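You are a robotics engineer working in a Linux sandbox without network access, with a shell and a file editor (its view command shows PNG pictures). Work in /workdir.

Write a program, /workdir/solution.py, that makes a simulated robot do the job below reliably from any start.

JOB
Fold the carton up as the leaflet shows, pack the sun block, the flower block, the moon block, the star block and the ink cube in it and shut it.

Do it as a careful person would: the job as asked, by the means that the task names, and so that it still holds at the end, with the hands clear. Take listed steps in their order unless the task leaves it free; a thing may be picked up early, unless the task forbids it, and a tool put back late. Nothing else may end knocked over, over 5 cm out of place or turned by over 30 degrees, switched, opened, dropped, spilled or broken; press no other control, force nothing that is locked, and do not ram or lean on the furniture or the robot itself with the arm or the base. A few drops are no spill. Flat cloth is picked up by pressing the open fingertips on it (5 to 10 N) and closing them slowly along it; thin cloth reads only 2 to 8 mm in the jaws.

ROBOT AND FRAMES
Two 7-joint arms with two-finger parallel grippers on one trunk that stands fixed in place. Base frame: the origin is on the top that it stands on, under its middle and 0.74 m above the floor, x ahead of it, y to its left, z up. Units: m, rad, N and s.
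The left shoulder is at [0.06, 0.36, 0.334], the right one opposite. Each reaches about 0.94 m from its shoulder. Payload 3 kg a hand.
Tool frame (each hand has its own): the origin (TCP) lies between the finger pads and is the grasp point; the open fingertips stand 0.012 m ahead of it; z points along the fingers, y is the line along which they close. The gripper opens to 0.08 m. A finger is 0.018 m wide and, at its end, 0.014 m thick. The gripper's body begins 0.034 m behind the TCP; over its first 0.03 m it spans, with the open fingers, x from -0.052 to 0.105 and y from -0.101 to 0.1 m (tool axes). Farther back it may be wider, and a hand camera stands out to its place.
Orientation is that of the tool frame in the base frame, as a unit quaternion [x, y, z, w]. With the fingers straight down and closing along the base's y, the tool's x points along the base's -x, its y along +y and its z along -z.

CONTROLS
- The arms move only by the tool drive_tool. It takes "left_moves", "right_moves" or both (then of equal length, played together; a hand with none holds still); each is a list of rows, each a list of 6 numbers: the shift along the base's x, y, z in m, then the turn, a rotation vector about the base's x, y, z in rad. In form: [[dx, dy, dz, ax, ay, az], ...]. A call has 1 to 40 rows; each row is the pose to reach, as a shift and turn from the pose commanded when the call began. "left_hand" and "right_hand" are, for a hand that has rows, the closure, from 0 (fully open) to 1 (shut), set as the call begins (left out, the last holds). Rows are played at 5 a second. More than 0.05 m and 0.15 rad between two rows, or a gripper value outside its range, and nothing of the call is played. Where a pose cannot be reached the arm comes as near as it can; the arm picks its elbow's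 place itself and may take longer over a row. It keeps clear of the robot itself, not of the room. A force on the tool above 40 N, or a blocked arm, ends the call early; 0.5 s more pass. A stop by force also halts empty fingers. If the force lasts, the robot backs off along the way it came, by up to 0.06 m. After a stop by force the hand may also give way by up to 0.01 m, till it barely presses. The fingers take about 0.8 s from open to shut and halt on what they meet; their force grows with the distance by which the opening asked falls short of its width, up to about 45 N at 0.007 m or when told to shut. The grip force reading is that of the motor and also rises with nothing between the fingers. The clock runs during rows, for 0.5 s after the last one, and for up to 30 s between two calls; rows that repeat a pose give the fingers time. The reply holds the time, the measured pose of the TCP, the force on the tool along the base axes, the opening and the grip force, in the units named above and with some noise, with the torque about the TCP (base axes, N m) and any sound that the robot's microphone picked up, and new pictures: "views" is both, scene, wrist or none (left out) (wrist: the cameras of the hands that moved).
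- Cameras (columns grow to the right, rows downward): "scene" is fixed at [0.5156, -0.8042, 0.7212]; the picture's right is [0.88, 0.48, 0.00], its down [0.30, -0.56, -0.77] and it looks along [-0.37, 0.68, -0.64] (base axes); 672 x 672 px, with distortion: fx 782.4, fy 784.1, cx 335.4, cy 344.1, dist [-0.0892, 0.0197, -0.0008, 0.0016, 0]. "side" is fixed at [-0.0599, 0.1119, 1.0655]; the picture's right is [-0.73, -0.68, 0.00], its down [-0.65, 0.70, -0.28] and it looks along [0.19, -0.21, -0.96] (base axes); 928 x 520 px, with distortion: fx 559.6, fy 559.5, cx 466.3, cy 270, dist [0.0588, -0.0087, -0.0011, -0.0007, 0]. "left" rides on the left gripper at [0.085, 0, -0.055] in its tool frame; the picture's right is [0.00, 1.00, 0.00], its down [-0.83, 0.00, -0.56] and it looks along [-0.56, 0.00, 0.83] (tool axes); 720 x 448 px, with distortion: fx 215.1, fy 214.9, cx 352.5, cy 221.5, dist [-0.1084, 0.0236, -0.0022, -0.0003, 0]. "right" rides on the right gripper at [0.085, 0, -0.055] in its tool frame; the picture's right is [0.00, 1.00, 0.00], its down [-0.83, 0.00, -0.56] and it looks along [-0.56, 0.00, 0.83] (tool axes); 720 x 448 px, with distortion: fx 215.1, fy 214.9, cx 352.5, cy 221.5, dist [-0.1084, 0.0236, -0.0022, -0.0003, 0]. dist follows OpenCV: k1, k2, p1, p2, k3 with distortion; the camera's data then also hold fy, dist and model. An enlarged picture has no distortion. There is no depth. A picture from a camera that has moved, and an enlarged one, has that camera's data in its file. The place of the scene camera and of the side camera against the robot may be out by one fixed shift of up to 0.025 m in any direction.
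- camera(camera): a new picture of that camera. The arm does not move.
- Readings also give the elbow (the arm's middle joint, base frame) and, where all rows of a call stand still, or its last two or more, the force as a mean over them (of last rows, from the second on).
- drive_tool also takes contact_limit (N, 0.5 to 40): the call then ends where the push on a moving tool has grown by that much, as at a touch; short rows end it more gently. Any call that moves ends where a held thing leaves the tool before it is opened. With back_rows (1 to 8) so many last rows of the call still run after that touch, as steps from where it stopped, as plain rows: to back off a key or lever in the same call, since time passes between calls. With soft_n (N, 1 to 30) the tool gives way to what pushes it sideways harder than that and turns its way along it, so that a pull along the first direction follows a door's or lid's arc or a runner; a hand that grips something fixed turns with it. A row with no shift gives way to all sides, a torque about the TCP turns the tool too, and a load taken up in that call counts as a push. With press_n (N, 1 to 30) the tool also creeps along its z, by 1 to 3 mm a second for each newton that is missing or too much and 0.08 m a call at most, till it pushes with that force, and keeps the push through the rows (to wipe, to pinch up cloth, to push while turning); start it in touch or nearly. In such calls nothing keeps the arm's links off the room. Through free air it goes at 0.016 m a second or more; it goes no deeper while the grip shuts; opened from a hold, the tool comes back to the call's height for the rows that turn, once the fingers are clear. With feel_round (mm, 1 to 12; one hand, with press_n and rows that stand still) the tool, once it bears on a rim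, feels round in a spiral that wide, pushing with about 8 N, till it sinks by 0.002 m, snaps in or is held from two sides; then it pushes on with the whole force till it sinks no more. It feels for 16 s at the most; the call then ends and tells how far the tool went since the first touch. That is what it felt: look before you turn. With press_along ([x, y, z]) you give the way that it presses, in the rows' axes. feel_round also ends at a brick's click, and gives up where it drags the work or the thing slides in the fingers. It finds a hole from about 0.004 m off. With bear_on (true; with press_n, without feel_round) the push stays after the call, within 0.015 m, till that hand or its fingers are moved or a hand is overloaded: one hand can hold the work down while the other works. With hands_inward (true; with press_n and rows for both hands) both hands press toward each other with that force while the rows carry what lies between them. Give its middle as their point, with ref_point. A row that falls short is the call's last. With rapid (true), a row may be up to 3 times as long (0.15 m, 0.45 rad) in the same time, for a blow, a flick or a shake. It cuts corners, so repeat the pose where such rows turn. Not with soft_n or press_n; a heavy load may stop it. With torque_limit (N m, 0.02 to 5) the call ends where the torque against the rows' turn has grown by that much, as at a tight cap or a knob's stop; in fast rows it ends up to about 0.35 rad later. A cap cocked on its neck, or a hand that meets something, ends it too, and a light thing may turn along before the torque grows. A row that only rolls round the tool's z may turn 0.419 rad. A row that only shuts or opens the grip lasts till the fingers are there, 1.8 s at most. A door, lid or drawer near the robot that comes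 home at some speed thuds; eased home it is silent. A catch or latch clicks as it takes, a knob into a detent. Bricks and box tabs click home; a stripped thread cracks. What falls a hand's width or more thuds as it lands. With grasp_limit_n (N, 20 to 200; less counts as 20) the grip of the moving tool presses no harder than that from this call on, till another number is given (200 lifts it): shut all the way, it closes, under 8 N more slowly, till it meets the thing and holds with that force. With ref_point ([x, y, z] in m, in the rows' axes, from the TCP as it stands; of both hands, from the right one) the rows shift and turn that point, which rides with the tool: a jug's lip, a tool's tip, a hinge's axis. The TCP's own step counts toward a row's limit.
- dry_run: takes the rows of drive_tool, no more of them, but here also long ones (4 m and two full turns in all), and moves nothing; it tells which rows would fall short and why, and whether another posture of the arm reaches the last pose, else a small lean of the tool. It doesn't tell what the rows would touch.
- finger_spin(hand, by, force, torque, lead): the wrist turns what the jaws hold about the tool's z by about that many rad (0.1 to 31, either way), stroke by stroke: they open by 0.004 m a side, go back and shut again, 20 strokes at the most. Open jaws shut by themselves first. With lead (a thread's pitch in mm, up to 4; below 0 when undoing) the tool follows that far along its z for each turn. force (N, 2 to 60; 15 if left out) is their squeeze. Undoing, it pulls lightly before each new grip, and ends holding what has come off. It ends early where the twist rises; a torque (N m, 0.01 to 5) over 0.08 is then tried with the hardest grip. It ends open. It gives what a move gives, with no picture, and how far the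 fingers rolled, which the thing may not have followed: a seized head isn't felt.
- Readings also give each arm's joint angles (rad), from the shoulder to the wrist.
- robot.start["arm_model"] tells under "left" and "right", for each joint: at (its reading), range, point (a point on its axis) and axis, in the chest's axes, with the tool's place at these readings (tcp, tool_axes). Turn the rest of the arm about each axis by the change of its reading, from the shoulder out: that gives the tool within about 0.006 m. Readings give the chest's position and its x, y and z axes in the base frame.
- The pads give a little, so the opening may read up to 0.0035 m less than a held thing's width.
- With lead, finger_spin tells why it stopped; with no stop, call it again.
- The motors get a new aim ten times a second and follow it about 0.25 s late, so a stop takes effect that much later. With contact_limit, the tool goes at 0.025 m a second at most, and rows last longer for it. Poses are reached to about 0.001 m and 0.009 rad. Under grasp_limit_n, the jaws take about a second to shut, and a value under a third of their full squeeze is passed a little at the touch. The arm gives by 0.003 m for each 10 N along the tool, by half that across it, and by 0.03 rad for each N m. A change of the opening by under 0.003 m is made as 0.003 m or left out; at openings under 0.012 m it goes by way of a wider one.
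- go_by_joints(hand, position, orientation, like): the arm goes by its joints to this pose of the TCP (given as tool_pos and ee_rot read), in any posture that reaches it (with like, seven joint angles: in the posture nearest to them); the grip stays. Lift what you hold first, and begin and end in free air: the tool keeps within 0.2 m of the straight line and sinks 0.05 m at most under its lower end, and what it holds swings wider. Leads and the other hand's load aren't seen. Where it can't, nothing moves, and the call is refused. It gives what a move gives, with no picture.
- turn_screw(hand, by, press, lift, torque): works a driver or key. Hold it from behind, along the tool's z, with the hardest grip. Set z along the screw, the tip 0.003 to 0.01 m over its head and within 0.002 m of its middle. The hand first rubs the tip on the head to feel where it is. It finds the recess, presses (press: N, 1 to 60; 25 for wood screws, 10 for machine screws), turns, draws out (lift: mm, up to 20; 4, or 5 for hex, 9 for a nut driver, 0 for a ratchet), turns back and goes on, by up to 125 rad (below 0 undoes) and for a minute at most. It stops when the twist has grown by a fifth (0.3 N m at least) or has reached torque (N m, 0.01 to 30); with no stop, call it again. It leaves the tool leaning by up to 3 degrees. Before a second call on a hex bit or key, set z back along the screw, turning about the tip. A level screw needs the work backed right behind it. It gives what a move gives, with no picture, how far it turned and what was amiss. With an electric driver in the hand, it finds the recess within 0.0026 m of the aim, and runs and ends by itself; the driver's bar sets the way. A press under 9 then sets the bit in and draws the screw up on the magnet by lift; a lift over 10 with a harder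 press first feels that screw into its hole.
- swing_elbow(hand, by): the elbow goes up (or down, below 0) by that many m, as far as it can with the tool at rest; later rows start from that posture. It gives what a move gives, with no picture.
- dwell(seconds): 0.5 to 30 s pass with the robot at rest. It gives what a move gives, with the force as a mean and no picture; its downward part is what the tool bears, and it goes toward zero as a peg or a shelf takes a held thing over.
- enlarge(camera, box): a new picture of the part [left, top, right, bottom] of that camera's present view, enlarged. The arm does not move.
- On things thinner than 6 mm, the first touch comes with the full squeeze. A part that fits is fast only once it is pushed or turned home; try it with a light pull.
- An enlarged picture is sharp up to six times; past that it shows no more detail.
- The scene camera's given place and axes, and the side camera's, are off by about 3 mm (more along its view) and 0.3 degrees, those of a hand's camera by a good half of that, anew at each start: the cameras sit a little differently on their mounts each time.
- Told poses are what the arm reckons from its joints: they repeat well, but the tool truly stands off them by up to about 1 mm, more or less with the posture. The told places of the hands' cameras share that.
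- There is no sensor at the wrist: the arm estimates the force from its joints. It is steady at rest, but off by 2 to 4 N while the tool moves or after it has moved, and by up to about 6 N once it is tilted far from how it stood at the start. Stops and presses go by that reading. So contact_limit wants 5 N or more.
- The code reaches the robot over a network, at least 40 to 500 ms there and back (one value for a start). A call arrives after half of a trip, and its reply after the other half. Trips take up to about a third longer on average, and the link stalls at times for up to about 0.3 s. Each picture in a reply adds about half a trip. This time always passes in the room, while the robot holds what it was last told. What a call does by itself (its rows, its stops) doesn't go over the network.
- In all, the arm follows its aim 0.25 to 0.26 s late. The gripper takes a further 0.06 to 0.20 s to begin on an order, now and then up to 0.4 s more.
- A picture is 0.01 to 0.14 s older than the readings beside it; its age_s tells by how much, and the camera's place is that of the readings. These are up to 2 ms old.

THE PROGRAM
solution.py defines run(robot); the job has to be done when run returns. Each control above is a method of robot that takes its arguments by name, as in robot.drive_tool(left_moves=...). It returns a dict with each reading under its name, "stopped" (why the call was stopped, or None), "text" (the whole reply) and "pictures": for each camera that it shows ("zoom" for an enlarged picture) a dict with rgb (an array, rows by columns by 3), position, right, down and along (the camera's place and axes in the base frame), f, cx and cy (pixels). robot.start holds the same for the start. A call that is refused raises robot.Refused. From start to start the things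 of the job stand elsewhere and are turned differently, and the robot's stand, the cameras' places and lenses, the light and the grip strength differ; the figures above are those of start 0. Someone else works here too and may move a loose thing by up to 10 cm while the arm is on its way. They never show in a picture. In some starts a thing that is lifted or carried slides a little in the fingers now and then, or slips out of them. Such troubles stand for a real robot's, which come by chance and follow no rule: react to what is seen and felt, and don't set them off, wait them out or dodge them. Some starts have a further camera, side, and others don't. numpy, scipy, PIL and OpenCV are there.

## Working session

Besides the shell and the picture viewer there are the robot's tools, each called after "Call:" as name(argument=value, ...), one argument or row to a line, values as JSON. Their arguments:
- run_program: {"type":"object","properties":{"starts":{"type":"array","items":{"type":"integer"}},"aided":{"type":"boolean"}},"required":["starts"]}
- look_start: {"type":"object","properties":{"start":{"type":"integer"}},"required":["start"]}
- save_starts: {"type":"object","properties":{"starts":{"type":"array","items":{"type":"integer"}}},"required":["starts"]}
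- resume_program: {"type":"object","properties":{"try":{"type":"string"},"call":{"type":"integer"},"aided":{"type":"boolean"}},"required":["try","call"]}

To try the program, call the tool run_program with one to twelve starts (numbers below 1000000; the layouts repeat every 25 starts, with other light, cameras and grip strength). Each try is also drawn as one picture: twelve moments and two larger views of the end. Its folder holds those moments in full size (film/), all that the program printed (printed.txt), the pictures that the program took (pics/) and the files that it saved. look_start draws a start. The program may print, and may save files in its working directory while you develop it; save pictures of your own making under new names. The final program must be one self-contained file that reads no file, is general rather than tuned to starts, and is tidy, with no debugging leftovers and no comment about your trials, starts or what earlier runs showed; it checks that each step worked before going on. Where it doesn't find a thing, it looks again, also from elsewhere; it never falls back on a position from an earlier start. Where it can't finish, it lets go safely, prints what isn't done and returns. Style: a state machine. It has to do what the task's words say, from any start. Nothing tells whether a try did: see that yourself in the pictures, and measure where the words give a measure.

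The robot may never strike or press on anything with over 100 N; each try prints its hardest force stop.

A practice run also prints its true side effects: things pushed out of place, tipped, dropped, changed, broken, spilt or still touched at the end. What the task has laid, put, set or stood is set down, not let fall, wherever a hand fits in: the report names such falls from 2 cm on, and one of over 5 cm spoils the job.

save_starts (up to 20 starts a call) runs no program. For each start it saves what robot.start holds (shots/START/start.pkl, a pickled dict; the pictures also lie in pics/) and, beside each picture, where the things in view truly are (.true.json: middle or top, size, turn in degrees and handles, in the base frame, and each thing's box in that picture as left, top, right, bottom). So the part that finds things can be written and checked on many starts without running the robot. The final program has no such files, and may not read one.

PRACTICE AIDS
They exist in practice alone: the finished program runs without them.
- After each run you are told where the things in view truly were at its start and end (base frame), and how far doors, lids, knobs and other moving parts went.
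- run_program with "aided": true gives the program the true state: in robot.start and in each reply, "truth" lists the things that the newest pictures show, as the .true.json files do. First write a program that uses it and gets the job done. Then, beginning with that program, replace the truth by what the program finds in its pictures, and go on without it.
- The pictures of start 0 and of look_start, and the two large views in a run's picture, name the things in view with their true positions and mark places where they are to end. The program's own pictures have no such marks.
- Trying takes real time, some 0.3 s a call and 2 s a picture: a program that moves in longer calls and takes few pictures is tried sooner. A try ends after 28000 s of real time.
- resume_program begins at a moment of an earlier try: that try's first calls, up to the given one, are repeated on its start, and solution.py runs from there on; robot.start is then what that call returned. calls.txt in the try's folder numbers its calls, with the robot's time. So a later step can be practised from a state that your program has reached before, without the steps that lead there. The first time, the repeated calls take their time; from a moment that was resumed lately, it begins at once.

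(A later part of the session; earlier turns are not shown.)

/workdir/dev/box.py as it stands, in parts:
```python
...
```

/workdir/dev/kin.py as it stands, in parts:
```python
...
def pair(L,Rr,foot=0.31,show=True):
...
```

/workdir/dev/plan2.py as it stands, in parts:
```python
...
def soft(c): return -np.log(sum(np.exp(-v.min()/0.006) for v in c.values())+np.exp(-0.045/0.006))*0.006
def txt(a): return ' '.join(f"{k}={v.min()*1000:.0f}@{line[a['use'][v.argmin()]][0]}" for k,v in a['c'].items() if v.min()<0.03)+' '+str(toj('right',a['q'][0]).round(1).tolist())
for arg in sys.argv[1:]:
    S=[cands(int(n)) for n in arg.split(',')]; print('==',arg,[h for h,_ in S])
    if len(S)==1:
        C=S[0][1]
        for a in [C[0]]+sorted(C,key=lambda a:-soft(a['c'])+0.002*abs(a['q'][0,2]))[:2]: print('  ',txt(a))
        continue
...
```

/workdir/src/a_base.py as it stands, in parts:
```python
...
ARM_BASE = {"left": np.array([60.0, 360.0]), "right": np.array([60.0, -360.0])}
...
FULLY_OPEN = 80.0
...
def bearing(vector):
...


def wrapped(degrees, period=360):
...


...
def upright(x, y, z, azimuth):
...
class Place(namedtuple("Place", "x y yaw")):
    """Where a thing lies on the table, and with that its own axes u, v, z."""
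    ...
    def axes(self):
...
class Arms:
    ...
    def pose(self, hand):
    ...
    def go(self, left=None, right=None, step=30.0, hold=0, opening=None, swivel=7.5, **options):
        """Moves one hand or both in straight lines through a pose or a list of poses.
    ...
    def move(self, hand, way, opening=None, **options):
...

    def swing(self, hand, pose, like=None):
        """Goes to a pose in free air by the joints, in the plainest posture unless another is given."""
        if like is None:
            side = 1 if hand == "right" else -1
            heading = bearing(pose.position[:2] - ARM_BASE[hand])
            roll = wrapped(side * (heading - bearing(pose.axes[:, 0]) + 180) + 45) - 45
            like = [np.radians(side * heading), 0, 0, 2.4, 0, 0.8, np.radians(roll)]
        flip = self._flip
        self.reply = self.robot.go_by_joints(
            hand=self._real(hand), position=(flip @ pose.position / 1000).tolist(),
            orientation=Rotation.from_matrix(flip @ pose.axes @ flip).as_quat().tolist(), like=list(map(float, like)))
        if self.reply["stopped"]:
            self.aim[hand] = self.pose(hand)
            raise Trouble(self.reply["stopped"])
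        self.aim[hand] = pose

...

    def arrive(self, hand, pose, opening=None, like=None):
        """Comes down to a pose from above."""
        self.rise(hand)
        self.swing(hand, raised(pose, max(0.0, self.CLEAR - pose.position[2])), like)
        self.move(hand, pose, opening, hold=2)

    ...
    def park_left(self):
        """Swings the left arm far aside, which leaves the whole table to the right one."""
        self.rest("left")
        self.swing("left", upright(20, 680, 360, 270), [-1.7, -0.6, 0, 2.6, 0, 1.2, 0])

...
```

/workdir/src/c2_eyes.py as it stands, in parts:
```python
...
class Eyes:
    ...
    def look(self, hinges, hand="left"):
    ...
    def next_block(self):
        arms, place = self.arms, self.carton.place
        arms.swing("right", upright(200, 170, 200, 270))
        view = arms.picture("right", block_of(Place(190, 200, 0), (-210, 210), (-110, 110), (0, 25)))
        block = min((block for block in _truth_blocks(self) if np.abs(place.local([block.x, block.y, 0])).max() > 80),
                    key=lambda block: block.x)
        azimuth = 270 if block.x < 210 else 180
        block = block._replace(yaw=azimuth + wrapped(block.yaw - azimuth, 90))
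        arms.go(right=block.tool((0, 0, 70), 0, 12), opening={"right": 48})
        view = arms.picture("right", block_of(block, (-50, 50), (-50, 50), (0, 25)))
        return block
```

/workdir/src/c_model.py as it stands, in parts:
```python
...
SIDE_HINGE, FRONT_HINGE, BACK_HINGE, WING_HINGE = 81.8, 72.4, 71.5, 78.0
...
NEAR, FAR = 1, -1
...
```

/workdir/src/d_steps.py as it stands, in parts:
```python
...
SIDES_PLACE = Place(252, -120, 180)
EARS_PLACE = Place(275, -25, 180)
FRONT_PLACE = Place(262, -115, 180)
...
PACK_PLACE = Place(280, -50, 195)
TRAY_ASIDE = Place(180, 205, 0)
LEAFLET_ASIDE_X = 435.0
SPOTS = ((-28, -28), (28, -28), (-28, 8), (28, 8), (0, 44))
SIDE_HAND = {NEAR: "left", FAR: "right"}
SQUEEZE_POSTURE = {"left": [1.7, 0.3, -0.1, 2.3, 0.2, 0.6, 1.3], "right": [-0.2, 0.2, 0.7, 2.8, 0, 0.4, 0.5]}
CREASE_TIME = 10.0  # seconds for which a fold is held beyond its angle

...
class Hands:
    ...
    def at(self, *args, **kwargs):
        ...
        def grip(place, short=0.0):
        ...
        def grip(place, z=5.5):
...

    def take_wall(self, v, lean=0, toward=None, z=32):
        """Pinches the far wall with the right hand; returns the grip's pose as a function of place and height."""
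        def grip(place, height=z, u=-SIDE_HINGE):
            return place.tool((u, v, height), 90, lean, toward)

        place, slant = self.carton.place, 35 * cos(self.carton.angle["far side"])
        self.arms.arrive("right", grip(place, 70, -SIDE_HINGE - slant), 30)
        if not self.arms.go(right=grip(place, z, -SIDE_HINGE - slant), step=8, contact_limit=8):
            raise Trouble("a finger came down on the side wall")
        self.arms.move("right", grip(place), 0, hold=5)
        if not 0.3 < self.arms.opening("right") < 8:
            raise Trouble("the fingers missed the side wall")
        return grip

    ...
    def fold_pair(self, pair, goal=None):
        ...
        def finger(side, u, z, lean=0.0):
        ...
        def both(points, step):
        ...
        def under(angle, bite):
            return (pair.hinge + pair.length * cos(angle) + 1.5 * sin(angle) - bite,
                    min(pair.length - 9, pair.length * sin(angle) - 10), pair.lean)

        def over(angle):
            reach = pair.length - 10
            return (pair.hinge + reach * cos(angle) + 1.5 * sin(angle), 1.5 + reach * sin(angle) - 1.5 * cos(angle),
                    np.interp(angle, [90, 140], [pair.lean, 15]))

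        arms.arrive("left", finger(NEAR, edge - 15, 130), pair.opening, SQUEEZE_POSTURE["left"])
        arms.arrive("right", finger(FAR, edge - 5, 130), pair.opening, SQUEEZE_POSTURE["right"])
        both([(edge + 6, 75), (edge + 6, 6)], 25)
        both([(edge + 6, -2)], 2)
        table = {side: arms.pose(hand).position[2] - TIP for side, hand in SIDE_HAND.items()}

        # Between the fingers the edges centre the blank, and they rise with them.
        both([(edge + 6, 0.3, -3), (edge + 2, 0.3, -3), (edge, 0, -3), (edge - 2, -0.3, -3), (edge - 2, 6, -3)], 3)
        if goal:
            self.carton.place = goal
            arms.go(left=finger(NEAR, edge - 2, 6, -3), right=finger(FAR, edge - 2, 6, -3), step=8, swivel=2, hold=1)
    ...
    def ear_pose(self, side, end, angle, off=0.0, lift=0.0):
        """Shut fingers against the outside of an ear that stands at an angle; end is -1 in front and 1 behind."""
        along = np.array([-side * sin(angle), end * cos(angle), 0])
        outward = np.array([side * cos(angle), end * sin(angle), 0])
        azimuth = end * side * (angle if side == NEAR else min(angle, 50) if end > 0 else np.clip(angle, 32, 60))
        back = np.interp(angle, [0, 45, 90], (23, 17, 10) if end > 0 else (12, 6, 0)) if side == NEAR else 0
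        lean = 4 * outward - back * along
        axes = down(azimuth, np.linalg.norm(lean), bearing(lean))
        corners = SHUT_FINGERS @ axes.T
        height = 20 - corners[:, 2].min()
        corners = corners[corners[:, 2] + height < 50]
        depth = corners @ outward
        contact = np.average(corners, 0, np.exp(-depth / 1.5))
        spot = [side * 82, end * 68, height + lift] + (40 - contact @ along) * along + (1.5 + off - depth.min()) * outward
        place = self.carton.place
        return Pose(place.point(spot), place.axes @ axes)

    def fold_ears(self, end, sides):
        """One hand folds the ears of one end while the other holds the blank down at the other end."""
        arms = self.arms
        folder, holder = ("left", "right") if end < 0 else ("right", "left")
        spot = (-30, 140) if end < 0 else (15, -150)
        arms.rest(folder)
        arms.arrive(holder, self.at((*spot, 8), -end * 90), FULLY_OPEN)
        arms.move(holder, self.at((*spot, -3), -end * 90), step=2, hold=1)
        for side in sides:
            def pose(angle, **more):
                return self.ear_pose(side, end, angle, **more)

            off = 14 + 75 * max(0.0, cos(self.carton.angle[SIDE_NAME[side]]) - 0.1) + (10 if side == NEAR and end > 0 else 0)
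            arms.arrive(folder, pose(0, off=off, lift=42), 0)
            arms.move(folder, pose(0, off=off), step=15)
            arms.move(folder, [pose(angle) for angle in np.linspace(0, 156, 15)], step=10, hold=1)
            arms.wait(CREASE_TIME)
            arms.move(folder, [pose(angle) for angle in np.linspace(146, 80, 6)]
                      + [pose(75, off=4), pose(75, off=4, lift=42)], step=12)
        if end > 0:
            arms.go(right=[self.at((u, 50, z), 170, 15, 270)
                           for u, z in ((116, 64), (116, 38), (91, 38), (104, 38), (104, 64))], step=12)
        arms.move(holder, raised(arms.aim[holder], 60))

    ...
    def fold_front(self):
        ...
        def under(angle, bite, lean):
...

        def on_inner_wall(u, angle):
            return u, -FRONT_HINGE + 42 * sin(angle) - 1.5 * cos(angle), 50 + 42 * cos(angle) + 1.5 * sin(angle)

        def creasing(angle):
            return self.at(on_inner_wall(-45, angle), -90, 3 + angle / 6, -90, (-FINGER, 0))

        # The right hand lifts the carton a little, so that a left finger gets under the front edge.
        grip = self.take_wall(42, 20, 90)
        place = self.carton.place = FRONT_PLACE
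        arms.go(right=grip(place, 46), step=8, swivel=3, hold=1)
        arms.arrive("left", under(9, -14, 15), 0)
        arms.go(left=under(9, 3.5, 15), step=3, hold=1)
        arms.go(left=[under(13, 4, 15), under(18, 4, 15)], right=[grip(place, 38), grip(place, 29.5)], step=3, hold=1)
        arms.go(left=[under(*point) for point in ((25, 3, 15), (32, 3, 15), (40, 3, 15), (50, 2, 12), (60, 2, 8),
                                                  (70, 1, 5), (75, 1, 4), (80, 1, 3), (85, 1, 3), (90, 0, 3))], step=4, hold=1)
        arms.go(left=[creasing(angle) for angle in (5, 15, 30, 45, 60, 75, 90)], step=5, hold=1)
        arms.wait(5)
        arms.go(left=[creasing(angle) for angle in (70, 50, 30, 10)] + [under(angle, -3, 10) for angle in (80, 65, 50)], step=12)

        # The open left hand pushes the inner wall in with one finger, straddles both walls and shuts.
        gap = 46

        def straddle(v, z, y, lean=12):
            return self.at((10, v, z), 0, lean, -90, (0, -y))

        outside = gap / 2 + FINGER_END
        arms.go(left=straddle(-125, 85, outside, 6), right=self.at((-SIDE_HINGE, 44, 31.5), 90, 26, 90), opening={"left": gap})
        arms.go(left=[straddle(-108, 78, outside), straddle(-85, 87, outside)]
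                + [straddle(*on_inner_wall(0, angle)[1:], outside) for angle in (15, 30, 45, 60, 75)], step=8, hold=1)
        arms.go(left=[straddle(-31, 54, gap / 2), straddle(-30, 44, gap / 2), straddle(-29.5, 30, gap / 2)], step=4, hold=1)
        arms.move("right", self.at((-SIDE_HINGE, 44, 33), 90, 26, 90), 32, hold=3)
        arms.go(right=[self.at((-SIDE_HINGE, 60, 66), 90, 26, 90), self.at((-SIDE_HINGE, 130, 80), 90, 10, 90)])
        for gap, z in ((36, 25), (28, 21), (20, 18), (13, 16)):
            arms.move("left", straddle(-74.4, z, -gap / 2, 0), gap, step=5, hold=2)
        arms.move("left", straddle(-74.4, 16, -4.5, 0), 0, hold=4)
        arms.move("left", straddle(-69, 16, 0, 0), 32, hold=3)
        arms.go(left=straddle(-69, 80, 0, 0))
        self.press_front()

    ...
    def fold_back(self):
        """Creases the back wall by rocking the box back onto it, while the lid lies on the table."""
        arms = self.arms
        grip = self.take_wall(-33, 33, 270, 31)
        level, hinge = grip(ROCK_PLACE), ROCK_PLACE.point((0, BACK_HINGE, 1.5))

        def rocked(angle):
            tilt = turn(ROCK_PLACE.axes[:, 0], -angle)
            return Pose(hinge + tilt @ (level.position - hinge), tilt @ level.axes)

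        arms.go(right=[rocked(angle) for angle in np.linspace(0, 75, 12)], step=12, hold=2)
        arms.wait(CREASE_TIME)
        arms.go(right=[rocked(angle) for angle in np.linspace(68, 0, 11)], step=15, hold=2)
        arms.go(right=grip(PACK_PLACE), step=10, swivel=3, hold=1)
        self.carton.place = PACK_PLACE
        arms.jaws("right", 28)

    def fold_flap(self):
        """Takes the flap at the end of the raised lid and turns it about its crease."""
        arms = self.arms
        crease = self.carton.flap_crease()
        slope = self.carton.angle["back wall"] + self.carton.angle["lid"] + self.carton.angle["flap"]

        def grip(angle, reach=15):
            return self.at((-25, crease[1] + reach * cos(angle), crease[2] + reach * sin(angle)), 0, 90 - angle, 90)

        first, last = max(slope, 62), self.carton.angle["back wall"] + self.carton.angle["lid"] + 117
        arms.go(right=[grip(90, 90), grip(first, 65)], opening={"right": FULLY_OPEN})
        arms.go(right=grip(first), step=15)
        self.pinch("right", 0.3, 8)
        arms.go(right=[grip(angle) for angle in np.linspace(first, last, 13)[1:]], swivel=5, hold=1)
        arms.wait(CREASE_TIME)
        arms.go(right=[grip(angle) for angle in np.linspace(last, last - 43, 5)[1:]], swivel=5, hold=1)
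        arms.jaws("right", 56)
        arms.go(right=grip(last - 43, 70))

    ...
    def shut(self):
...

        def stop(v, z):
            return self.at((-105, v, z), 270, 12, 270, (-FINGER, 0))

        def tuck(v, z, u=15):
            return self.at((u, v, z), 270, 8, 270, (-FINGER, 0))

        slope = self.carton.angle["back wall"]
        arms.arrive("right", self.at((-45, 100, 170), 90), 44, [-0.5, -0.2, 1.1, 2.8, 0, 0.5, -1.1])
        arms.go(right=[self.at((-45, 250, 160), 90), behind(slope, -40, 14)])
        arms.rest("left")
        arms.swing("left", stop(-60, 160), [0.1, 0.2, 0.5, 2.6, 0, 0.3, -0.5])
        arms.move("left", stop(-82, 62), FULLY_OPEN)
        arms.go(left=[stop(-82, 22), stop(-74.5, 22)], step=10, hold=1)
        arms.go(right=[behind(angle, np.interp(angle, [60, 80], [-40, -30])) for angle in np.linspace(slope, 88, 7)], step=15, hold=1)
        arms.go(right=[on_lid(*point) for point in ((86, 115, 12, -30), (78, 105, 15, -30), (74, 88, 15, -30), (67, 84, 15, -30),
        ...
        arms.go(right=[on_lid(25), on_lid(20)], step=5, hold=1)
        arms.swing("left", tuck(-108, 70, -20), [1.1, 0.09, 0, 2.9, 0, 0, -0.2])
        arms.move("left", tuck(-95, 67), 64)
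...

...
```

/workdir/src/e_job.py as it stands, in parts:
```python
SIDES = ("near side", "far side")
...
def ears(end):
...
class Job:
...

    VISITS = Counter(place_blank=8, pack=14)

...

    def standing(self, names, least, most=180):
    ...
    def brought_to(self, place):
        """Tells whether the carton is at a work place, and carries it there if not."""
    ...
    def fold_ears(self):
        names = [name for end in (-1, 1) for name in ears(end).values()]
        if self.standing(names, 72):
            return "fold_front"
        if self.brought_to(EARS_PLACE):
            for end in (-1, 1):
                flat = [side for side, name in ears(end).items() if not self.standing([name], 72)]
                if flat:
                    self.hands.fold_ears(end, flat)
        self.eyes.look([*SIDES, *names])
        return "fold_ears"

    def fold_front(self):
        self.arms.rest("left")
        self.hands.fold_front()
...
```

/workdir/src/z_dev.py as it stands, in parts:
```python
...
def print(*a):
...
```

```bash
cd /workdir; cat > sub.py <<'E'
def sub(f,*pairs):
    f='/workdir/'+f; s=open(f).read()
    for a,b in pairs:
        assert a in s,(f,a)
        s=s.replace(a,b)
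    open(f,'w').write(s)
E
python3 - <<'E'
from sub import sub
sub('src/a_base.py',
('''    def swing(self, hand, pose, like=None):
        """Goes to a pose in free air by the joints, in the plainest posture unless another is given."""
        if like is None:
            side = 1 if hand == "right" else -1
            heading = bearing(pose.position[:2] - ARM_BASE[hand])
            roll = wrapped(side * (heading - bearing(pose.axes[:, 0]) + 180) + 45) - 45
            like = [np.radians(side * heading), 0, 0, 2.4, 0, 0.8, np.radians(roll)]
''','''    def swing(self, hand, pose, elbow=0.0):
        """Goes to a pose in free air by the joints; `elbow` turns the upper arm so that the elbow stands outward."""
        side = 1 if hand == "right" else -1
        heading = bearing(pose.position[:2] - ARM_BASE[hand])
        roll = wrapped(side * (heading - bearing(pose.axes[:, 0]) + 180) + 45) - 45
        like = np.radians([side * heading - 0.95 * elbow, 0, elbow, 145, 0, 40, roll])
'''),
('like=list(map(float, like))','like=like.tolist()'),
('opening=None, like=None):','opening=None, elbow=0.0):'),('pose.position[2])), like)','pose.position[2])), elbow)'),
('upright(20, 680, 360, 270), [-1.7, -0.6, 0, 2.6, 0, 1.2, 0])','upright(20, 680, 360, 270))'))
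sub('src/d_steps.py',
('EARS_PLACE = Place(275, -25, 180)','EARS_PLACE = Place(272, -28, 190)'),
('LEAFLET_ASIDE_X = 435.0','LEAFLET_ASIDE_X = 440.0'),
('SQUEEZE_POSTURE = {"left": [1.7, 0.3, -0.1, 2.3, 0.2, 0.6, 1.3], "right": [-0.2, 0.2, 0.7, 2.8, 0, 0.4, 0.5]}\n',''),
('''        arms.arrive("left", finger(NEAR, edge - 15, 130), pair.opening, SQUEEZE_POSTURE["left"])
        arms.arrive("right", finger(FAR, edge - 5, 130), pair.opening, SQUEEZE_POSTURE["right"])
        both([(edge + 6, 75), (edge + 6, 6)], 25)''','''        arms.arrive("left", finger(NEAR, 115, 125), pair.opening, 22)
        arms.arrive("right", finger(FAR, 135, 125), pair.opening, 32)
        both([(edge + 6, 35), (edge + 6, 6)], 25)'''),
('else (15, -150)','else (0, -148)'),
('-end * 90), FULLY_OPEN)','-end * 90), FULLY_OPEN, 40)'),
('lift=42), 0)','lift=42), 0, 0 if side == FAR else 45 if end > 0 else -17)'),
('self.take_wall(42, 20, 90)','self.take_wall(44, 25, 90)'),
('right=self.at((-SIDE_HINGE, 44, 31.5), 90, 26, 90)','right=grip(place, 31.5)'),
('self.at((-SIDE_HINGE, 44, 33), 90, 26, 90), 32','grip(place, 33), 32'),
('self.at((-SIDE_HINGE, 60, 66), 90, 26, 90), self.at((-SIDE_HINGE, 130, 80), 90, 10, 90)','self.at((-SIDE_HINGE, 60, 66), 90, 25, 90), self.at((-125, 90, 90), 90, 15, 90)'),
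('under(9, -14, 15), 0)','under(9, -14, 15), 0, 46)'),
('def take_wall(self, v, lean=0, toward=None, z=32):','def take_wall(self, v, lean=0, toward=None, z=32, elbow=0):'),
('-SIDE_HINGE - slant), 30)','-SIDE_HINGE - slant), 30, elbow)'),
('self.take_wall(-33, 33, 270, 31)','self.take_wall(-33, 33, 270, 31, 50)'),
('''        arms.go(right=[grip(90, 90), grip(first, 65)], opening={"right": FULLY_OPEN})''','''        arms.swing("right", grip(90, 90), -35)
        arms.move("right", grip(first, 65), FULLY_OPEN)'''),
('44, [-0.5, -0.2, 1.1, 2.8, 0, 0.5, -1.1])','44, 57)'),
('[0.1, 0.2, 0.5, 2.6, 0, 0.3, -0.5])','30)'),('[1.1, 0.09, 0, 2.9, 0, 0, -0.2])','23)'))
sub('src/c2_eyes.py',('arms.swing("right", upright(200, 170, 200, 270))','arms.swing("right", upright(200, 170, 200, 270), 57)'))
E
./fk 7 -v > /tmp/o.txt; grep -E '\| .' /tmp/o.txt| cut -c1-200;  grep -E 'joints' /tmp/o.txt | grep -E 'fold|shut'| cut -c1-90
```

```text
38 fold_pair  l=[106,-140,19] q=[1.2,0.5,0.2,2.3,-0.3,0.3,1.7] r=[398,-140,19] q=[0.3,0.4,0.2,2.6,-0.5,0.1,1.0] | l mast 12@5/7
39 fold_pair  l=[106,-140,11] q=[1.2,0.5,0.2,2.3,-0.3,0.3,1.7] r=[398,-140,11] q=[0.3,0.4,0.2,2.6,-0.6,0.1,1.0] | l mast 11@3/5
40 fold_pair  l=[115,-140,18] q=[1.1,0.5,0.3,2.3,-0.3,0.3,1.6] r=[389,-140,18] q=[0.4,0.4,0.0,2.7,-0.6,0.1,1.1] | l mast 18@0/9
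45 fold_pair  l=[109,-140,12] q=[1.1,0.6,0.3,2.3,-0.3,0.3,1.7] r=[395,-140,12] q=[0.4,0.4,0.0,2.6,-0.6,0.1,1.1] | l mast 20@8/10
48 fold_pair  l=[114,-140,17] q=[1.3,0.5,0.2,2.3,-0.4,0.3,1.8] r=[390,-140,17] q=[0.2,0.4,0.2,2.6,-0.5,0.2,0.9] | l mast 9@9/13
54 fold_pair  l=[161,-140,50] q=[1.1,0.5,0.3,2.3,-0.3,0.4,1.6] | l mast 19@0/17
79 fold_ears  l=[371,87,34] q=[0.5,0.3,0.2,2.6,-0.1,0.2,1.5] | l basket 10@2/3
80 fold_ears  l=[307,16,34] q=[1.2,0.4,-0.2,2.6,0.1,0.1,2.1] | l lim -18J7@20/22; l basket 11@4/22
82 fold_ears  l=[288,78,75] q=[0.7,0.1,0.2,2.9,0.2,0.1,1.9] | l lim -14J7@0/12
85 fold_ears  l=[146,66,78] q=[1.5,0.0,-0.2,2.9,-0.2,0.5,1.7] | l mast 4@2/5
86 fold_ears  l=[146,66,36] q=[1.5,0.2,-0.2,2.8,-0.2,0.3,1.6] | l mast -10@1/3
87 fold_ears  l=[211,-2,33] q=[0.3,0.4,0.6,2.6,-0.9,0.2,-0.8] | l mast -7@0/31
94 fold_ears joints l=[246,118,140] q=[0.5,-0.3,0.5,3.0,0.4,0.5,-0.7] | l lim 9J4@15/16
95 fold_ears  l=[246,118,21] q=[0.8,0.3,-0.1,2.9,-0.8,-0.0,0.1] | l lim 8J4@0/6
104 fold_ears joints r=[176,-165,140] q=[0.4,-0.7,1.2,3.0,0.5,0.9,0.7] | r lim 0J4@15/16
105 fold_ears  r=[176,-165,79] q=[0.0,-0.5,1.5,3.0,0.5,0.6,0.8] | r lim -1J4@0/5
106 fold_ears  r=[176,-165,37] q=[-0.5,-0.4,2.0,3.0,0.5,0.4,0.8] | r lim 3J4@0/3
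107 fold_ears  r=[226,-67,35] q=[-1.9,-0.4,2.6,2.8,-1.3,-0.4,-0.8] | r lim -8J4@11/32; r flip 19@30/32
109 fold_ears  r=[248,-129,78] q=[-0.7,-0.2,1.7,3.1,0.1,-0.1,-0.5] | r own 15@16/17; r lim -21J4@16/17
110 fold_ears  r=[178,-92,77] q=[-0.0,-0.0,1.2,2.9,-0.3,0.5,-1.7] | r own 16@0/25; r lim -20J4@0/25
111 fold_ears  l=[246,118,70] q=[0.3,0.0,0.6,3.0,-0.1,0.1,-0.4] | l lim 12J4@1/2
114   l=[246,118,140] q=[0.4,-0.4,0.7,3.0,0.5,0.5,-0.8] | l lim 10J4@0/2
115  joints l=[307,-87,260] q=[0.9,0.1,0.0,2.1,0.3,1.1,0.8] | l lim 12J4@0/16
118 fold_front  r=[365,-62,82] q=[0.8,0.2,0.0,2.6,1.4,0.4,-2.3] | r flip 18@1/4
119 fold_front  r=[365,-62,44] q=[0.7,0.3,0.1,2.5,1.5,0.3,-2.4] | r flip 13@4/5
120 fold_front  r=[361,-63,44] q=[0.7,0.3,0.1,2.5,1.5,0.3,-2.4] | r flip 13@0/6
121 fold_front  r=[344,-165,58] q=[0.6,0.2,-0.0,2.8,1.7,0.4,-2.6] | r flip 8@13/15
123 fold_front  l=[317,83,16] q=[-0.1,0.7,1.0,2.6,1.3,-0.4,-2.2] | l flip 17@3/7; l basket 17@4/7
124 fold_front  l=[317,66,16] q=[-0.1,0.7,1.0,2.6,1.4,-0.4,-2.2] | l flip 18@5/7; l basket 20@0/7
125 fold_front  l=[317,62,32] q=[-0.0,0.7,1.0,2.5,1.6,-0.4,-2.4] r=[344,-165,41] q=[0.6,0.2,-0.0,2.7,1.8,0.4,-2.7] | l flip 12@6/8; r flip 5@6/8
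126 fold_front  l=[317,-32,106] q=[0.1,1.0,1.2,2.0,2.0,-1.0,-2.8] | arms -70L5R5@38/40; l lim -115J6@38/40; l flip -2@38/40
127 fold_front  l=[307,-72,61] q=[0.2,0.9,1.1,2.1,1.8,-0.6,-2.6] | arms -68L5R5@0/21; l lim -112J6@0/21; l flip -2@0/21
129 fold_front  l=[317,38,80] q=[-0.1,0.8,1.2,2.3,1.9,-0.7,-2.7] | arms -63L5R5@7/17; l lim -103J6@7/17; l flip -1@7/17
130 fold_front  l=[252,48,94] q=[0.2,0.5,0.9,2.4,2.4,-0.5,-1.4] r=[344,-165,43] q=[0.6,0.2,-0.0,2.7,1.8,0.4,-2.7] | arms 18L5R5@0/13; l lim -20J6@0/13; l flip -13@12/13; r flip 5@0/13
131 fold_front  l=[252,-44,67] q=[0.5,0.6,0.8,2.2,2.3,-0.4,-1.2] | arms -22L5R5@17/19; l flip -12@0/19
132 fold_front  l=[252,-60,38] q=[0.6,0.7,0.7,2.1,2.2,-0.4,-1.2] | arms -43L5R6@10/12; l flip -9@0/12
133 fold_front  r=[344,-165,45] q=[0.6,0.2,-0.0,2.7,1.8,0.4,-2.7] | arms -43L5R6@0/4; r flip 6@0/4
134 fold_front  r=[387,-208,103] q=[0.6,-0.0,-0.1,2.8,0.9,0.3,-1.9] | arms -30L5R6@0/4; r flip 9@0/4
135 fold_front  l=[252,-59,38] q=[0.6,0.9,0.8,1.9,2.3,-0.7,-1.2] | arms -38L5R5@1/4; l lim -46J6@1/4; l flip -9@1/4
136 fold_front  l=[252,-55,34] q=[0.6,0.8,0.7,2.0,2.2,-0.7,-1.2] | arms -36L5R5@0/4; l lim -44J6@0/4; l flip -8@0/4
137 fold_front  l=[252,-51,31] q=[0.6,0.8,0.7,2.0,2.2,-0.7,-1.2] | arms -30L5R5@0/3; l lim -38J6@0/3; l flip -8@0/3
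138 fold_front  l=[252,-47,29] q=[0.6,0.8,0.7,2.0,2.2,-0.7,-1.2] | arms -27L5R5@0/3; l lim -35J6@0/3; l flip -8@0/3
139 fold_front  l=[252,-45,29] q=[0.6,0.8,0.7,2.0,2.2,-0.7,-1.2] | arms -26L5R5@0/5; l lim -33J6@0/5; l flip -8@0/5
140 fold_front  l=[252,-46,29] q=[0.6,0.8,0.7,2.0,2.2,-0.7,-1.2] | arms -26L5R5@0/4; l lim -34J6@0/4; l flip -8@0/4
141 fold_front  l=[252,-46,93] q=[0.5,0.7,0.9,2.0,2.3,-0.8,-1.3] | arms -62L5R5@2/3; l lim -62J6@2/3; l flip -11@2/3
142 fold_front  l=[262,-47,83] q=[0.5,0.8,0.8,2.0,2.3,-0.8,-1.3] | arms -62L5R5@0/4; l lim -61J6@0/4; l flip -11@0/4
143 fold_front  l=[262,-47,69] q=[0.5,0.8,0.8,2.0,2.3,-0.8,-1.3] | arms -56L5R5@0/2; l lim -58J6@0/2; l flip -10@0/2
144 fold_front  l=[262,-47,58] q=[0.5,0.8,0.8,2.0,2.3,-0.7,-1.3] | arms -51L5R5@0/11; l lim -55J6@0/11; l flip -10@0/11
145 fold_front  l=[262,-47,83] q=[0.5,0.8,0.8,2.0,2.3,-0.8,-1.3] | arms -62L5R5@0/1; l lim -61J6@0/1; l flip -11@0/1
146   r=[387,-208,140] q=[0.6,-0.2,-0.1,2.9,0.6,0.4,-1.7] | arms -27L5R5@0/1
147  joints r=[350,-480,330] q=[-0.4,-0.8,-0.0,2.8,-0.0,1.1,-0.2] | arms -27L5R5@0/16
148   l=[262,-47,140] q=[0.4,0.7,0.9,2.0,2.4,-0.9,-1.4] | l lim -88J6@1/2; l flip -13@1/2
149  joints l=[287,-150,260] q=[1.0,0.2,0.0,2.0,0.3,1.2,0.9] | l lim -88J6@0/16; l flip -13@0/16
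173 fold_pair  l=[127,-145,17] q=[1.3,0.5,0.1,2.3,-0.4,0.3,1.7] r=[377,-145,17] q=[0.2,0.4,0.3,2.7,-0.6,0.2,1.0] | l mast 20@7/11
215 fold_flap  r=[356,-238,112] q=[0.8,0.2,0.0,2.6,-0.9,1.2,1.3] | r lim 16J4@5/25
223   r=[58,202,83] q=[1.0,0.5,0.5,2.3,-0.8,0.3,0.6] | r mast 18@6/7
224 pack  r=[58,202,48] q=[1.1,0.6,0.4,2.2,-0.9,0.2,0.6] | r mast 18@0/2
225 pack  r=[58,202,24] q=[1.1,0.6,0.3,2.2,-0.9,0.2,0.7] | r mast 19@0/3
226 pack  r=[58,202,24] q=[1.1,0.6,0.3,2.2,-0.9,0.2,0.7] | r mast 19@0/5
227 pack  r=[301,-18,82] q=[-0.2,0.4,0.9,2.7,-0.7,0.2,-0.5] | r mast 18@2/20
278 shut  l=[359,61,33] q=[0.4,0.4,0.4,2.7,0.4,-0.1,-1.0] | l basket 11@4/6
282 shut  l=[350,93,78] q=[0.2,0.2,0.6,2.8,0.4,-0.0,-1.0] | l basket 10@2/8
34 fold_pair joints l=[128,-140,140] q=[1.1,0.2,0.3,2.4,-0.1,0.6,1.5] | 
36 fold_pair joints r=[396,-140,140] q=[0.1,-0.1,0.5,2.7,0.1,0.5,0.5] | 
73 fold_ears joints l=[380,300,330] q=[0.2,-0.7,-0.0,2.7,-0.0,1.1,0.0] | 
74 fold_ears joints r=[326,-161,140] q=[0.2,-0.3,0.6,2.9,0.3,0.5,-1.3] | 
77 fold_ears joints l=[371,87,140] q=[0.4,-0.0,0.3,2.7,0.1,0.5,1.4] | 
84 fold_ears joints l=[146,66,140] q=[1.5,-0.2,-0.2,2.9,-0.2,0.7,1.7] | 
92 fold_ears joints r=[350,-480,330] q=[-0.4,-0.8,-0.0,2.8,-0.0,1.1,-0.2] | 
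94 fold_ears joints l=[246,118,140] q=[0.5,-0.3,0.5,3.0,0.4,0.5,-0.7] | l lim 9J4@15/16
97 fold_ears joints r=[397,-116,140] q=[0.8,0.0,-0.2,2.6,0.1,0.6,0.4] | 
104 fold_ears joints r=[176,-165,140] q=[0.4,-0.7,1.2,3.0,0.5,0.9,0.7] | r lim 0J4@15/16
117 fold_front joints r=[365,-62,140] q=[0.8,0.0,0.0,2.7,1.1,0.4,-2.0] | 
122 fold_front joints l=[317,83,140] q=[0.3,-0.1,0.6,2.8,0.9,0.3,-1.5] | 
160 fold_pair joints l=[128,-145,140] q=[1.1,0.2,0.3,2.4,-0.1,0.6,1.5] | 
162 fold_pair joints r=[397,-145,140] q=[0.0,-0.1,0.6,2.7,0.1,0.5,0.5] | 
200 fold_back joints r=[333,7,140] q=[0.4,0.4,0.6,2.2,-0.5,1.3,-0.2] | 
211 fold_flap joints r=[363,-262,201] q=[0.6,-0.5,-0.4,2.9,-0.3,0.7,0.3] | 
272 shut joints r=[349,-135,183] q=[-0.0,-0.4,0.7,2.8,0.4,0.6,-1.5] | 
275 shut joints l=[380,300,330] q=[0.2,-0.7,-0.0,2.7,-0.0,1.1,0.0] | 
276 shut joints l=[363,47,171] q=[0.4,-0.1,0.4,2.7,0.4,0.4,-0.8] | 
284 shut joints l=[268,70,82] q=[0.4,0.1,0.6,2.9,0.2,0.0,-0.5] | 
```

```bash
cd /workdir; python3 - <<'E'
from sub import sub
sub('src/d_steps.py',
('EARS_PLACE = Place(272, -28, 190)','EARS_PLACE = {-1: Place(260, -40, 180), 1: Place(278, -12, 180)}'),
('TRAY_ASIDE = Place(180, 205, 0)','TRAY_ASIDE = Place(180, 212, 0)'),
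('azimuth = end * side * (angle if side == NEAR else min(angle, 50) if end > 0 else np.clip(angle, 32, 60))',
 'azimuth = end * side * np.clip(angle, 0 if end > 0 else 30, 180 if side == NEAR else 50)'),
('spot = (-30, 140) if end < 0 else (15, -150)','spot, azimuth = ((-35, 140), 90) if end < 0 else ((0, -140), -110)'),
('self.at((*spot, 8), -end * 90), FULLY_OPEN, 40)','self.at((*spot, 8), azimuth), FULLY_OPEN, 40)'),
('self.at((*spot, -3), -end * 90)','self.at((*spot, -3), azimuth)'),
('under(9, -14, 15), 0, 46)','under(9, -14, 15), 0)'),
)
sub('src/e_job.py',('''        names = [name for end in (-1, 1) for name in ears(end).values()]
        if self.standing(names, 72):
            return "fold_front"
        if self.brought_to(EARS_PLACE):
            for end in (-1, 1):
                flat = [side for side, name in ears(end).items() if not self.standing([name], 72)]
                if flat:
                    self.hands.fold_ears(end, flat)
        self.eyes.look([*SIDES, *names])
        return "fold_ears"
''','''        for end in (-1, 1):
            flat = [side for side, name in ears(end).items() if not self.standing([name], 72)]
            if flat:
                if self.brought_to(EARS_PLACE[end]):
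                    self.hands.fold_ears(end, flat)
                self.eyes.look([*SIDES, *ears(end).values()])
                return "fold_ears"
        return "fold_front"
'''),('place_blank=8','place_blank=8, fold_ears=9'))
sub('dev/plan2.py',("for arg in sys.argv[1:]:\n","ALL='-a' in sys.argv\nfor arg in sys.argv[1:]:\n    if arg=='-a': continue\n"),
("        for a in [C[0]]+sorted(C,key=lambda a:-soft(a['c'])+0.002*abs(a['q'][0,2]))[:2]: print('  ',txt(a))","        for a in sorted(C,key=lambda a:a['q'][0,2]) if ALL else [C[0]]+sorted(C,key=lambda a:-soft(a['c'])+0.002*abs(a['q'][0,2]))[:2]: print('  ',txt(a),'j5min',(np.pi-a['q'][:,5]).min().round(2),'j4max',np.abs(a['q'][:,4]).max().round(1))"))
E
./fk 7 -v > /tmp/o.txt; grep -E '\| .' /tmp/o.txt| grep -E 'ears|front' | cut -c1-200;  grep -E 'joints' /tmp/o.txt | grep -E 'ears|front'| cut -c1-90
```

```text
79 fold_ears  l=[371,87,34] q=[0.5,0.3,0.2,2.6,-0.1,0.2,1.5] | l basket 10@2/3
80 fold_ears  l=[307,16,34] q=[1.2,0.4,-0.2,2.6,0.1,0.1,2.1] | l lim -18J7@20/22; l basket 11@4/22
82 fold_ears  l=[288,78,75] q=[0.7,0.1,0.2,2.9,0.2,0.1,1.9] | l lim -14J7@0/12
85 fold_ears  l=[146,66,78] q=[1.5,0.0,-0.2,2.9,-0.2,0.5,1.7] | l mast 4@2/5
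86 fold_ears  l=[146,66,36] q=[1.5,0.2,-0.2,2.8,-0.2,0.3,1.6] | l mast -10@1/3
87 fold_ears  l=[211,-2,33] q=[0.3,0.4,0.6,2.6,-0.9,0.2,-0.8] | l mast -7@0/31
94 fold_ears joints l=[246,118,140] q=[0.5,-0.3,0.5,3.0,0.4,0.5,-0.7] | l lim 9J4@15/16
95 fold_ears  l=[246,118,21] q=[0.8,0.3,-0.1,2.9,-0.8,-0.0,0.1] | l lim 8J4@0/6
104 fold_ears joints r=[176,-165,140] q=[0.4,-0.7,1.2,3.0,0.5,0.9,0.7] | r lim 0J4@15/16
105 fold_ears  r=[176,-165,79] q=[0.0,-0.5,1.5,3.0,0.5,0.6,0.8] | r lim -1J4@0/5
106 fold_ears  r=[176,-165,37] q=[-0.5,-0.4,2.0,3.0,0.5,0.4,0.8] | r lim 3J4@0/3
107 fold_ears  r=[226,-67,35] q=[-1.9,-0.4,2.6,2.8,-1.3,-0.4,-0.8] | r lim -8J4@11/32; r flip 19@30/32
109 fold_ears  r=[248,-129,78] q=[-0.7,-0.2,1.7,3.1,0.1,-0.1,-0.5] | r own 15@16/17; r lim -21J4@16/17
110 fold_ears  r=[178,-92,77] q=[-0.0,-0.0,1.2,2.9,-0.3,0.5,-1.7] | r own 16@0/25; r lim -20J4@0/25
111 fold_ears  l=[246,118,70] q=[0.3,0.0,0.6,3.0,-0.1,0.1,-0.4] | l lim 12J4@1/2
118 fold_front  r=[365,-62,82] q=[0.8,0.2,0.0,2.6,1.4,0.4,-2.3] | r flip 18@1/4
119 fold_front  r=[365,-62,44] q=[0.7,0.3,0.1,2.5,1.5,0.3,-2.4] | r flip 13@4/5
120 fold_front  r=[361,-63,44] q=[0.7,0.3,0.1,2.5,1.5,0.3,-2.4] | r flip 13@0/6
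121 fold_front  r=[344,-165,58] q=[0.6,0.2,-0.0,2.8,1.7,0.4,-2.6] | r flip 8@13/15
123 fold_front  l=[317,83,16] q=[-0.1,0.7,1.0,2.6,1.3,-0.4,-2.2] | l flip 17@3/7; l basket 17@4/7
124 fold_front  l=[317,66,16] q=[-0.1,0.7,1.0,2.6,1.4,-0.4,-2.2] | l flip 18@5/7; l basket 20@0/7
125 fold_front  l=[317,62,32] q=[-0.0,0.7,1.0,2.5,1.6,-0.4,-2.4] r=[344,-165,41] q=[0.6,0.2,-0.0,2.7,1.8,0.4,-2.7] | l flip 12@6/8; r flip 5@6/8
126 fold_front  l=[317,-32,106] q=[0.1,1.0,1.2,2.0,2.0,-1.0,-2.8] | arms -70L5R5@38/40; l lim -115J6@38/40; l flip -2@38/40
127 fold_front  l=[307,-72,61] q=[0.2,0.9,1.1,2.1,1.8,-0.6,-2.6] | arms -68L5R5@0/21; l lim -112J6@0/21; l flip -2@0/21
129 fold_front  l=[317,38,80] q=[-0.1,0.8,1.2,2.3,1.9,-0.7,-2.7] | arms -63L5R5@7/17; l lim -103J6@7/17; l flip -1@7/17
130 fold_front  l=[252,48,94] q=[0.2,0.5,0.9,2.4,2.4,-0.5,-1.4] r=[344,-165,43] q=[0.6,0.2,-0.0,2.7,1.8,0.4,-2.7] | arms 18L5R5@0/13; l lim -20J6@0/13; l flip -13@12/13; r flip 5@0/13
131 fold_front  l=[252,-44,67] q=[0.5,0.6,0.8,2.2,2.3,-0.4,-1.2] | arms -22L5R5@17/19; l flip -12@0/19
132 fold_front  l=[252,-60,38] q=[0.6,0.7,0.7,2.1,2.2,-0.4,-1.2] | arms -43L5R6@10/12; l flip -9@0/12
133 fold_front  r=[344,-165,45] q=[0.6,0.2,-0.0,2.7,1.8,0.4,-2.7] | arms -43L5R6@0/4; r flip 6@0/4
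134 fold_front  r=[387,-208,103] q=[0.6,-0.0,-0.1,2.8,0.9,0.3,-1.9] | arms -30L5R6@0/4; r flip 9@0/4
135 fold_front  l=[252,-59,38] q=[0.6,0.9,0.8,1.9,2.3,-0.7,-1.2] | arms -38L5R5@1/4; l lim -46J6@1/4; l flip -9@1/4
136 fold_front  l=[252,-55,34] q=[0.6,0.8,0.7,2.0,2.2,-0.7,-1.2] | arms -36L5R5@0/4; l lim -44J6@0/4; l flip -8@0/4
137 fold_front  l=[252,-51,31] q=[0.6,0.8,0.7,2.0,2.2,-0.7,-1.2] | arms -30L5R5@0/3; l lim -38J6@0/3; l flip -8@0/3
138 fold_front  l=[252,-47,29] q=[0.6,0.8,0.7,2.0,2.2,-0.7,-1.2] | arms -27L5R5@0/3; l lim -35J6@0/3; l flip -8@0/3
139 fold_front  l=[252,-45,29] q=[0.6,0.8,0.7,2.0,2.2,-0.7,-1.2] | arms -26L5R5@0/5; l lim -33J6@0/5; l flip -8@0/5
140 fold_front  l=[252,-46,29] q=[0.6,0.8,0.7,2.0,2.2,-0.7,-1.2] | arms -26L5R5@0/4; l lim -34J6@0/4; l flip -8@0/4
141 fold_front  l=[252,-46,93] q=[0.5,0.7,0.9,2.0,2.3,-0.8,-1.3] | arms -62L5R5@2/3; l lim -62J6@2/3; l flip -11@2/3
142 fold_front  l=[262,-47,83] q=[0.5,0.8,0.8,2.0,2.3,-0.8,-1.3] | arms -62L5R5@0/4; l lim -61J6@0/4; l flip -11@0/4
143 fold_front  l=[262,-47,69] q=[0.5,0.8,0.8,2.0,2.3,-0.8,-1.3] | arms -56L5R5@0/2; l lim -58J6@0/2; l flip -10@0/2
144 fold_front  l=[262,-47,58] q=[0.5,0.8,0.8,2.0,2.3,-0.7,-1.3] | arms -51L5R5@0/11; l lim -55J6@0/11; l flip -10@0/11
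145 fold_front  l=[262,-47,83] q=[0.5,0.8,0.8,2.0,2.3,-0.8,-1.3] | arms -62L5R5@0/1; l lim -61J6@0/1; l flip -11@0/1
73 fold_ears joints l=[380,300,330] q=[0.2,-0.7,-0.0,2.7,-0.0,1.1,0.0] | 
74 fold_ears joints r=[326,-161,140] q=[0.2,-0.3,0.6,2.9,0.3,0.5,-1.3] | 
77 fold_ears joints l=[371,87,140] q=[0.4,-0.0,0.3,2.7,0.1,0.5,1.4] | 
84 fold_ears joints l=[146,66,140] q=[1.5,-0.2,-0.2,2.9,-0.2,0.7,1.7] | 
92 fold_ears joints r=[350,-480,330] q=[-0.4,-0.8,-0.0,2.8,-0.0,1.1,-0.2] | 
94 fold_ears joints l=[246,118,140] q=[0.5,-0.3,0.5,3.0,0.4,0.5,-0.7] | l lim 9J4@15/16
97 fold_ears joints r=[397,-116,140] q=[0.8,0.0,-0.2,2.6,0.1,0.6,0.4] | 
104 fold_ears joints r=[176,-165,140] q=[0.4,-0.7,1.2,3.0,0.5,0.9,0.7] | r lim 0J4@15/16
117 fold_front joints r=[365,-62,140] q=[0.8,0.0,0.0,2.7,1.1,0.4,-2.0] | 
122 fold_front joints l=[317,83,140] q=[0.3,-0.1,0.6,2.8,0.9,0.3,-1.5] | Traceback (most recent call last):
  File "<stdin>", line 2, in <module>
  File "/workdir/sub.py", line 4, in sub
    assert a in s,(f,a)
           ^^^^^^
AssertionError: ('/workdir/src/d_steps.py', 'spot = (-30, 140) if end < 0 else (15, -150)')
```

```bash
cd /workdir; python3 - <<'E' && ./fk 7 -v > /tmp/o.txt && (grep -E '\| .' /tmp/o.txt| grep -E 'ears|front' | sed 's/q=\[[^]]*\]//g' | cut -c1-200;  grep -E 'joints' /tmp/o.txt | grep -E 'ears|front'| cut -c1-90)
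from sub import sub
sub('src/d_steps.py',
('EARS_PLACE = Place(272, -28, 190)','EARS_PLACE = {-1: Place(260, -40, 180), 1: Place(278, -12, 180)}'),
('TRAY_ASIDE = Place(180, 205, 0)','TRAY_ASIDE = Place(180, 212, 0)'),
('azimuth = end * side * (angle if side == NEAR else min(angle, 50) if end > 0 else np.clip(angle, 32, 60))',
 'azimuth = end * side * np.clip(angle, 0 if end > 0 else 30, 180 if side == NEAR else 50)'),
('spot = (-30, 140) if end < 0 else (0, -148)','spot, azimuth = ((-35, 140), 90) if end < 0 else ((0, -140), -110)'),
('self.at((*spot, 8), -end * 90), FULLY_OPEN, 40)','self.at((*spot, 8), azimuth), FULLY_OPEN, 40)'),
('self.at((*spot, -3), -end * 90)','self.at((*spot, -3), azimuth)'),
('under(9, -14, 15), 0, 46)','under(9, -14, 15), 0)'),
)
sub('src/e_job.py',('''        names = [name for end in (-1, 1) for name in ears(end).values()]
        if self.standing(names, 72):
            return "fold_front"
        if self.brought_to(EARS_PLACE):
            for end in (-1, 1):
                flat = [side for side, name in ears(end).items() if not self.standing([name], 72)]
                if flat:
                    self.hands.fold_ears(end, flat)
        self.eyes.look([*SIDES, *names])
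        return "fold_ears"
''','''        for end in (-1, 1):
            flat = [side for side, name in ears(end).items() if not self.standing([name], 72)]
            if flat:
                if self.brought_to(EARS_PLACE[end]):
                    self.hands.fold_ears(end, flat)
                self.eyes.look([*SIDES, *ears(end).values()])
                return "fold_ears"
        return "fold_front"
'''),('place_blank=8','place_blank=8, fold_ears=9'))
sub('dev/plan2.py',("for arg in sys.argv[1:]:\n","ALL='-a' in sys.argv\nfor arg in sys.argv[1:]:\n    if arg=='-a': continue\n"),
("        for a in [C[0]]+sorted(C,key=lambda a:-soft(a['c'])+0.002*abs(a['q'][0,2]))[:2]: print('  ',txt(a))","        for a in sorted(C,key=lambda a:a['q'][0,2]) if ALL else [C[0]]+sorted(C,key=lambda a:-soft(a['c'])+0.002*abs(a['q'][0,2]))[:2]: print('  ',txt(a),'j5min',(np.pi-a['q'][:,5]).min().round(2),'j4max',np.abs(a['q'][:,4]).max().round(1))"))
E
```

```text
74 fold_ears joints r=[295,-180,140]  | r lim 0J4@15/16
75 fold_ears  r=[295,-180,21]  | r lim -0J4@0/6
79 fold_ears  l=[377,56,34]  | l basket 10@2/3
80 fold_ears  l=[302,-2,34]  | l basket 16@0/21
85 fold_ears  l=[145,60,77]  | l mast 6@2/5
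86 fold_ears  l=[145,60,35]  | l mast 1@2/3
87 fold_ears  l=[205,-4,33]  | l mast 8@0/30
90 fold_ears  r=[295,-180,70]  | r lim 3J4@1/2
105 fold_ears joints l=[278,128,140]  | l lim 20J4@15/16
106 fold_ears  l=[278,128,21]  | l lim 19J4@0/6
118 fold_ears  r=[226,-42,35]  | r flip 2@24/32
120 fold_ears  r=[237,-107,78]  | r flip 2@4/17
121 fold_ears  r=[174,-59,77]  | r lim 19J4@4/25
130 fold_front  r=[363,-62,44]  | r lim -13J1@4/5
131 fold_front  r=[360,-62,44]  | r lim -14J1@0/6
132 fold_front  r=[344,-165,58]  | r lim -4J1@0/15
134 fold_front  l=[317,83,16]  | l flip 5@4/7; l basket 17@4/7
135 fold_front  l=[317,66,16]  | l flip 5@0/7; l basket 20@0/7
136 fold_front  l=[317,62,32]  r=[344,-165,41]  | l flip 7@0/8
137 fold_front  l=[317,-32,106]  | l flip 10@0/40
138 fold_front  l=[307,-72,61]  | arms 19L5R5@19/21
143 fold_front  l=[252,-60,38]  | arms 15L8R8@10/12
144 fold_front  r=[344,-165,45]  | arms 14L8R8@0/4
145 fold_front  r=[387,-208,103]  | r lim 12J4@1/4
73 fold_ears joints l=[380,300,330] q=[0.2,-0.7,-0.0,2.7,-0.0,1.1,0.0] | 
74 fold_ears joints r=[295,-180,140] q=[0.3,-0.4,0.5,3.0,0.4,0.5,-1.2] | r lim 0J4@15/16
77 fold_ears joints l=[377,56,140] q=[0.7,0.1,0.0,2.6,0.1,0.6,1.2] | 
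84 fold_ears joints l=[145,60,140] q=[1.5,-0.2,-0.2,2.9,-0.3,0.7,1.0] | 
105 fold_ears joints l=[278,128,140] q=[0.4,-0.3,0.5,3.0,0.3,0.5,-1.3] | l lim 20J4@15/16
108 fold_ears joints r=[386,-120,140] q=[0.5,-0.0,0.1,2.7,0.1,0.5,0.6] | 
115 fold_ears joints r=[160,-130,140] q=[0.6,-0.4,0.8,2.9,0.1,0.9,1.2] | 
128 fold_front joints r=[363,-62,140] q=[2.2,-0.4,-1.6,2.8,0.1,0.1,-1.1] | 
133 fold_front joints l=[317,83,140] q=[1.0,-0.1,-0.2,2.9,0.7,0.2,-1.3] | 
```

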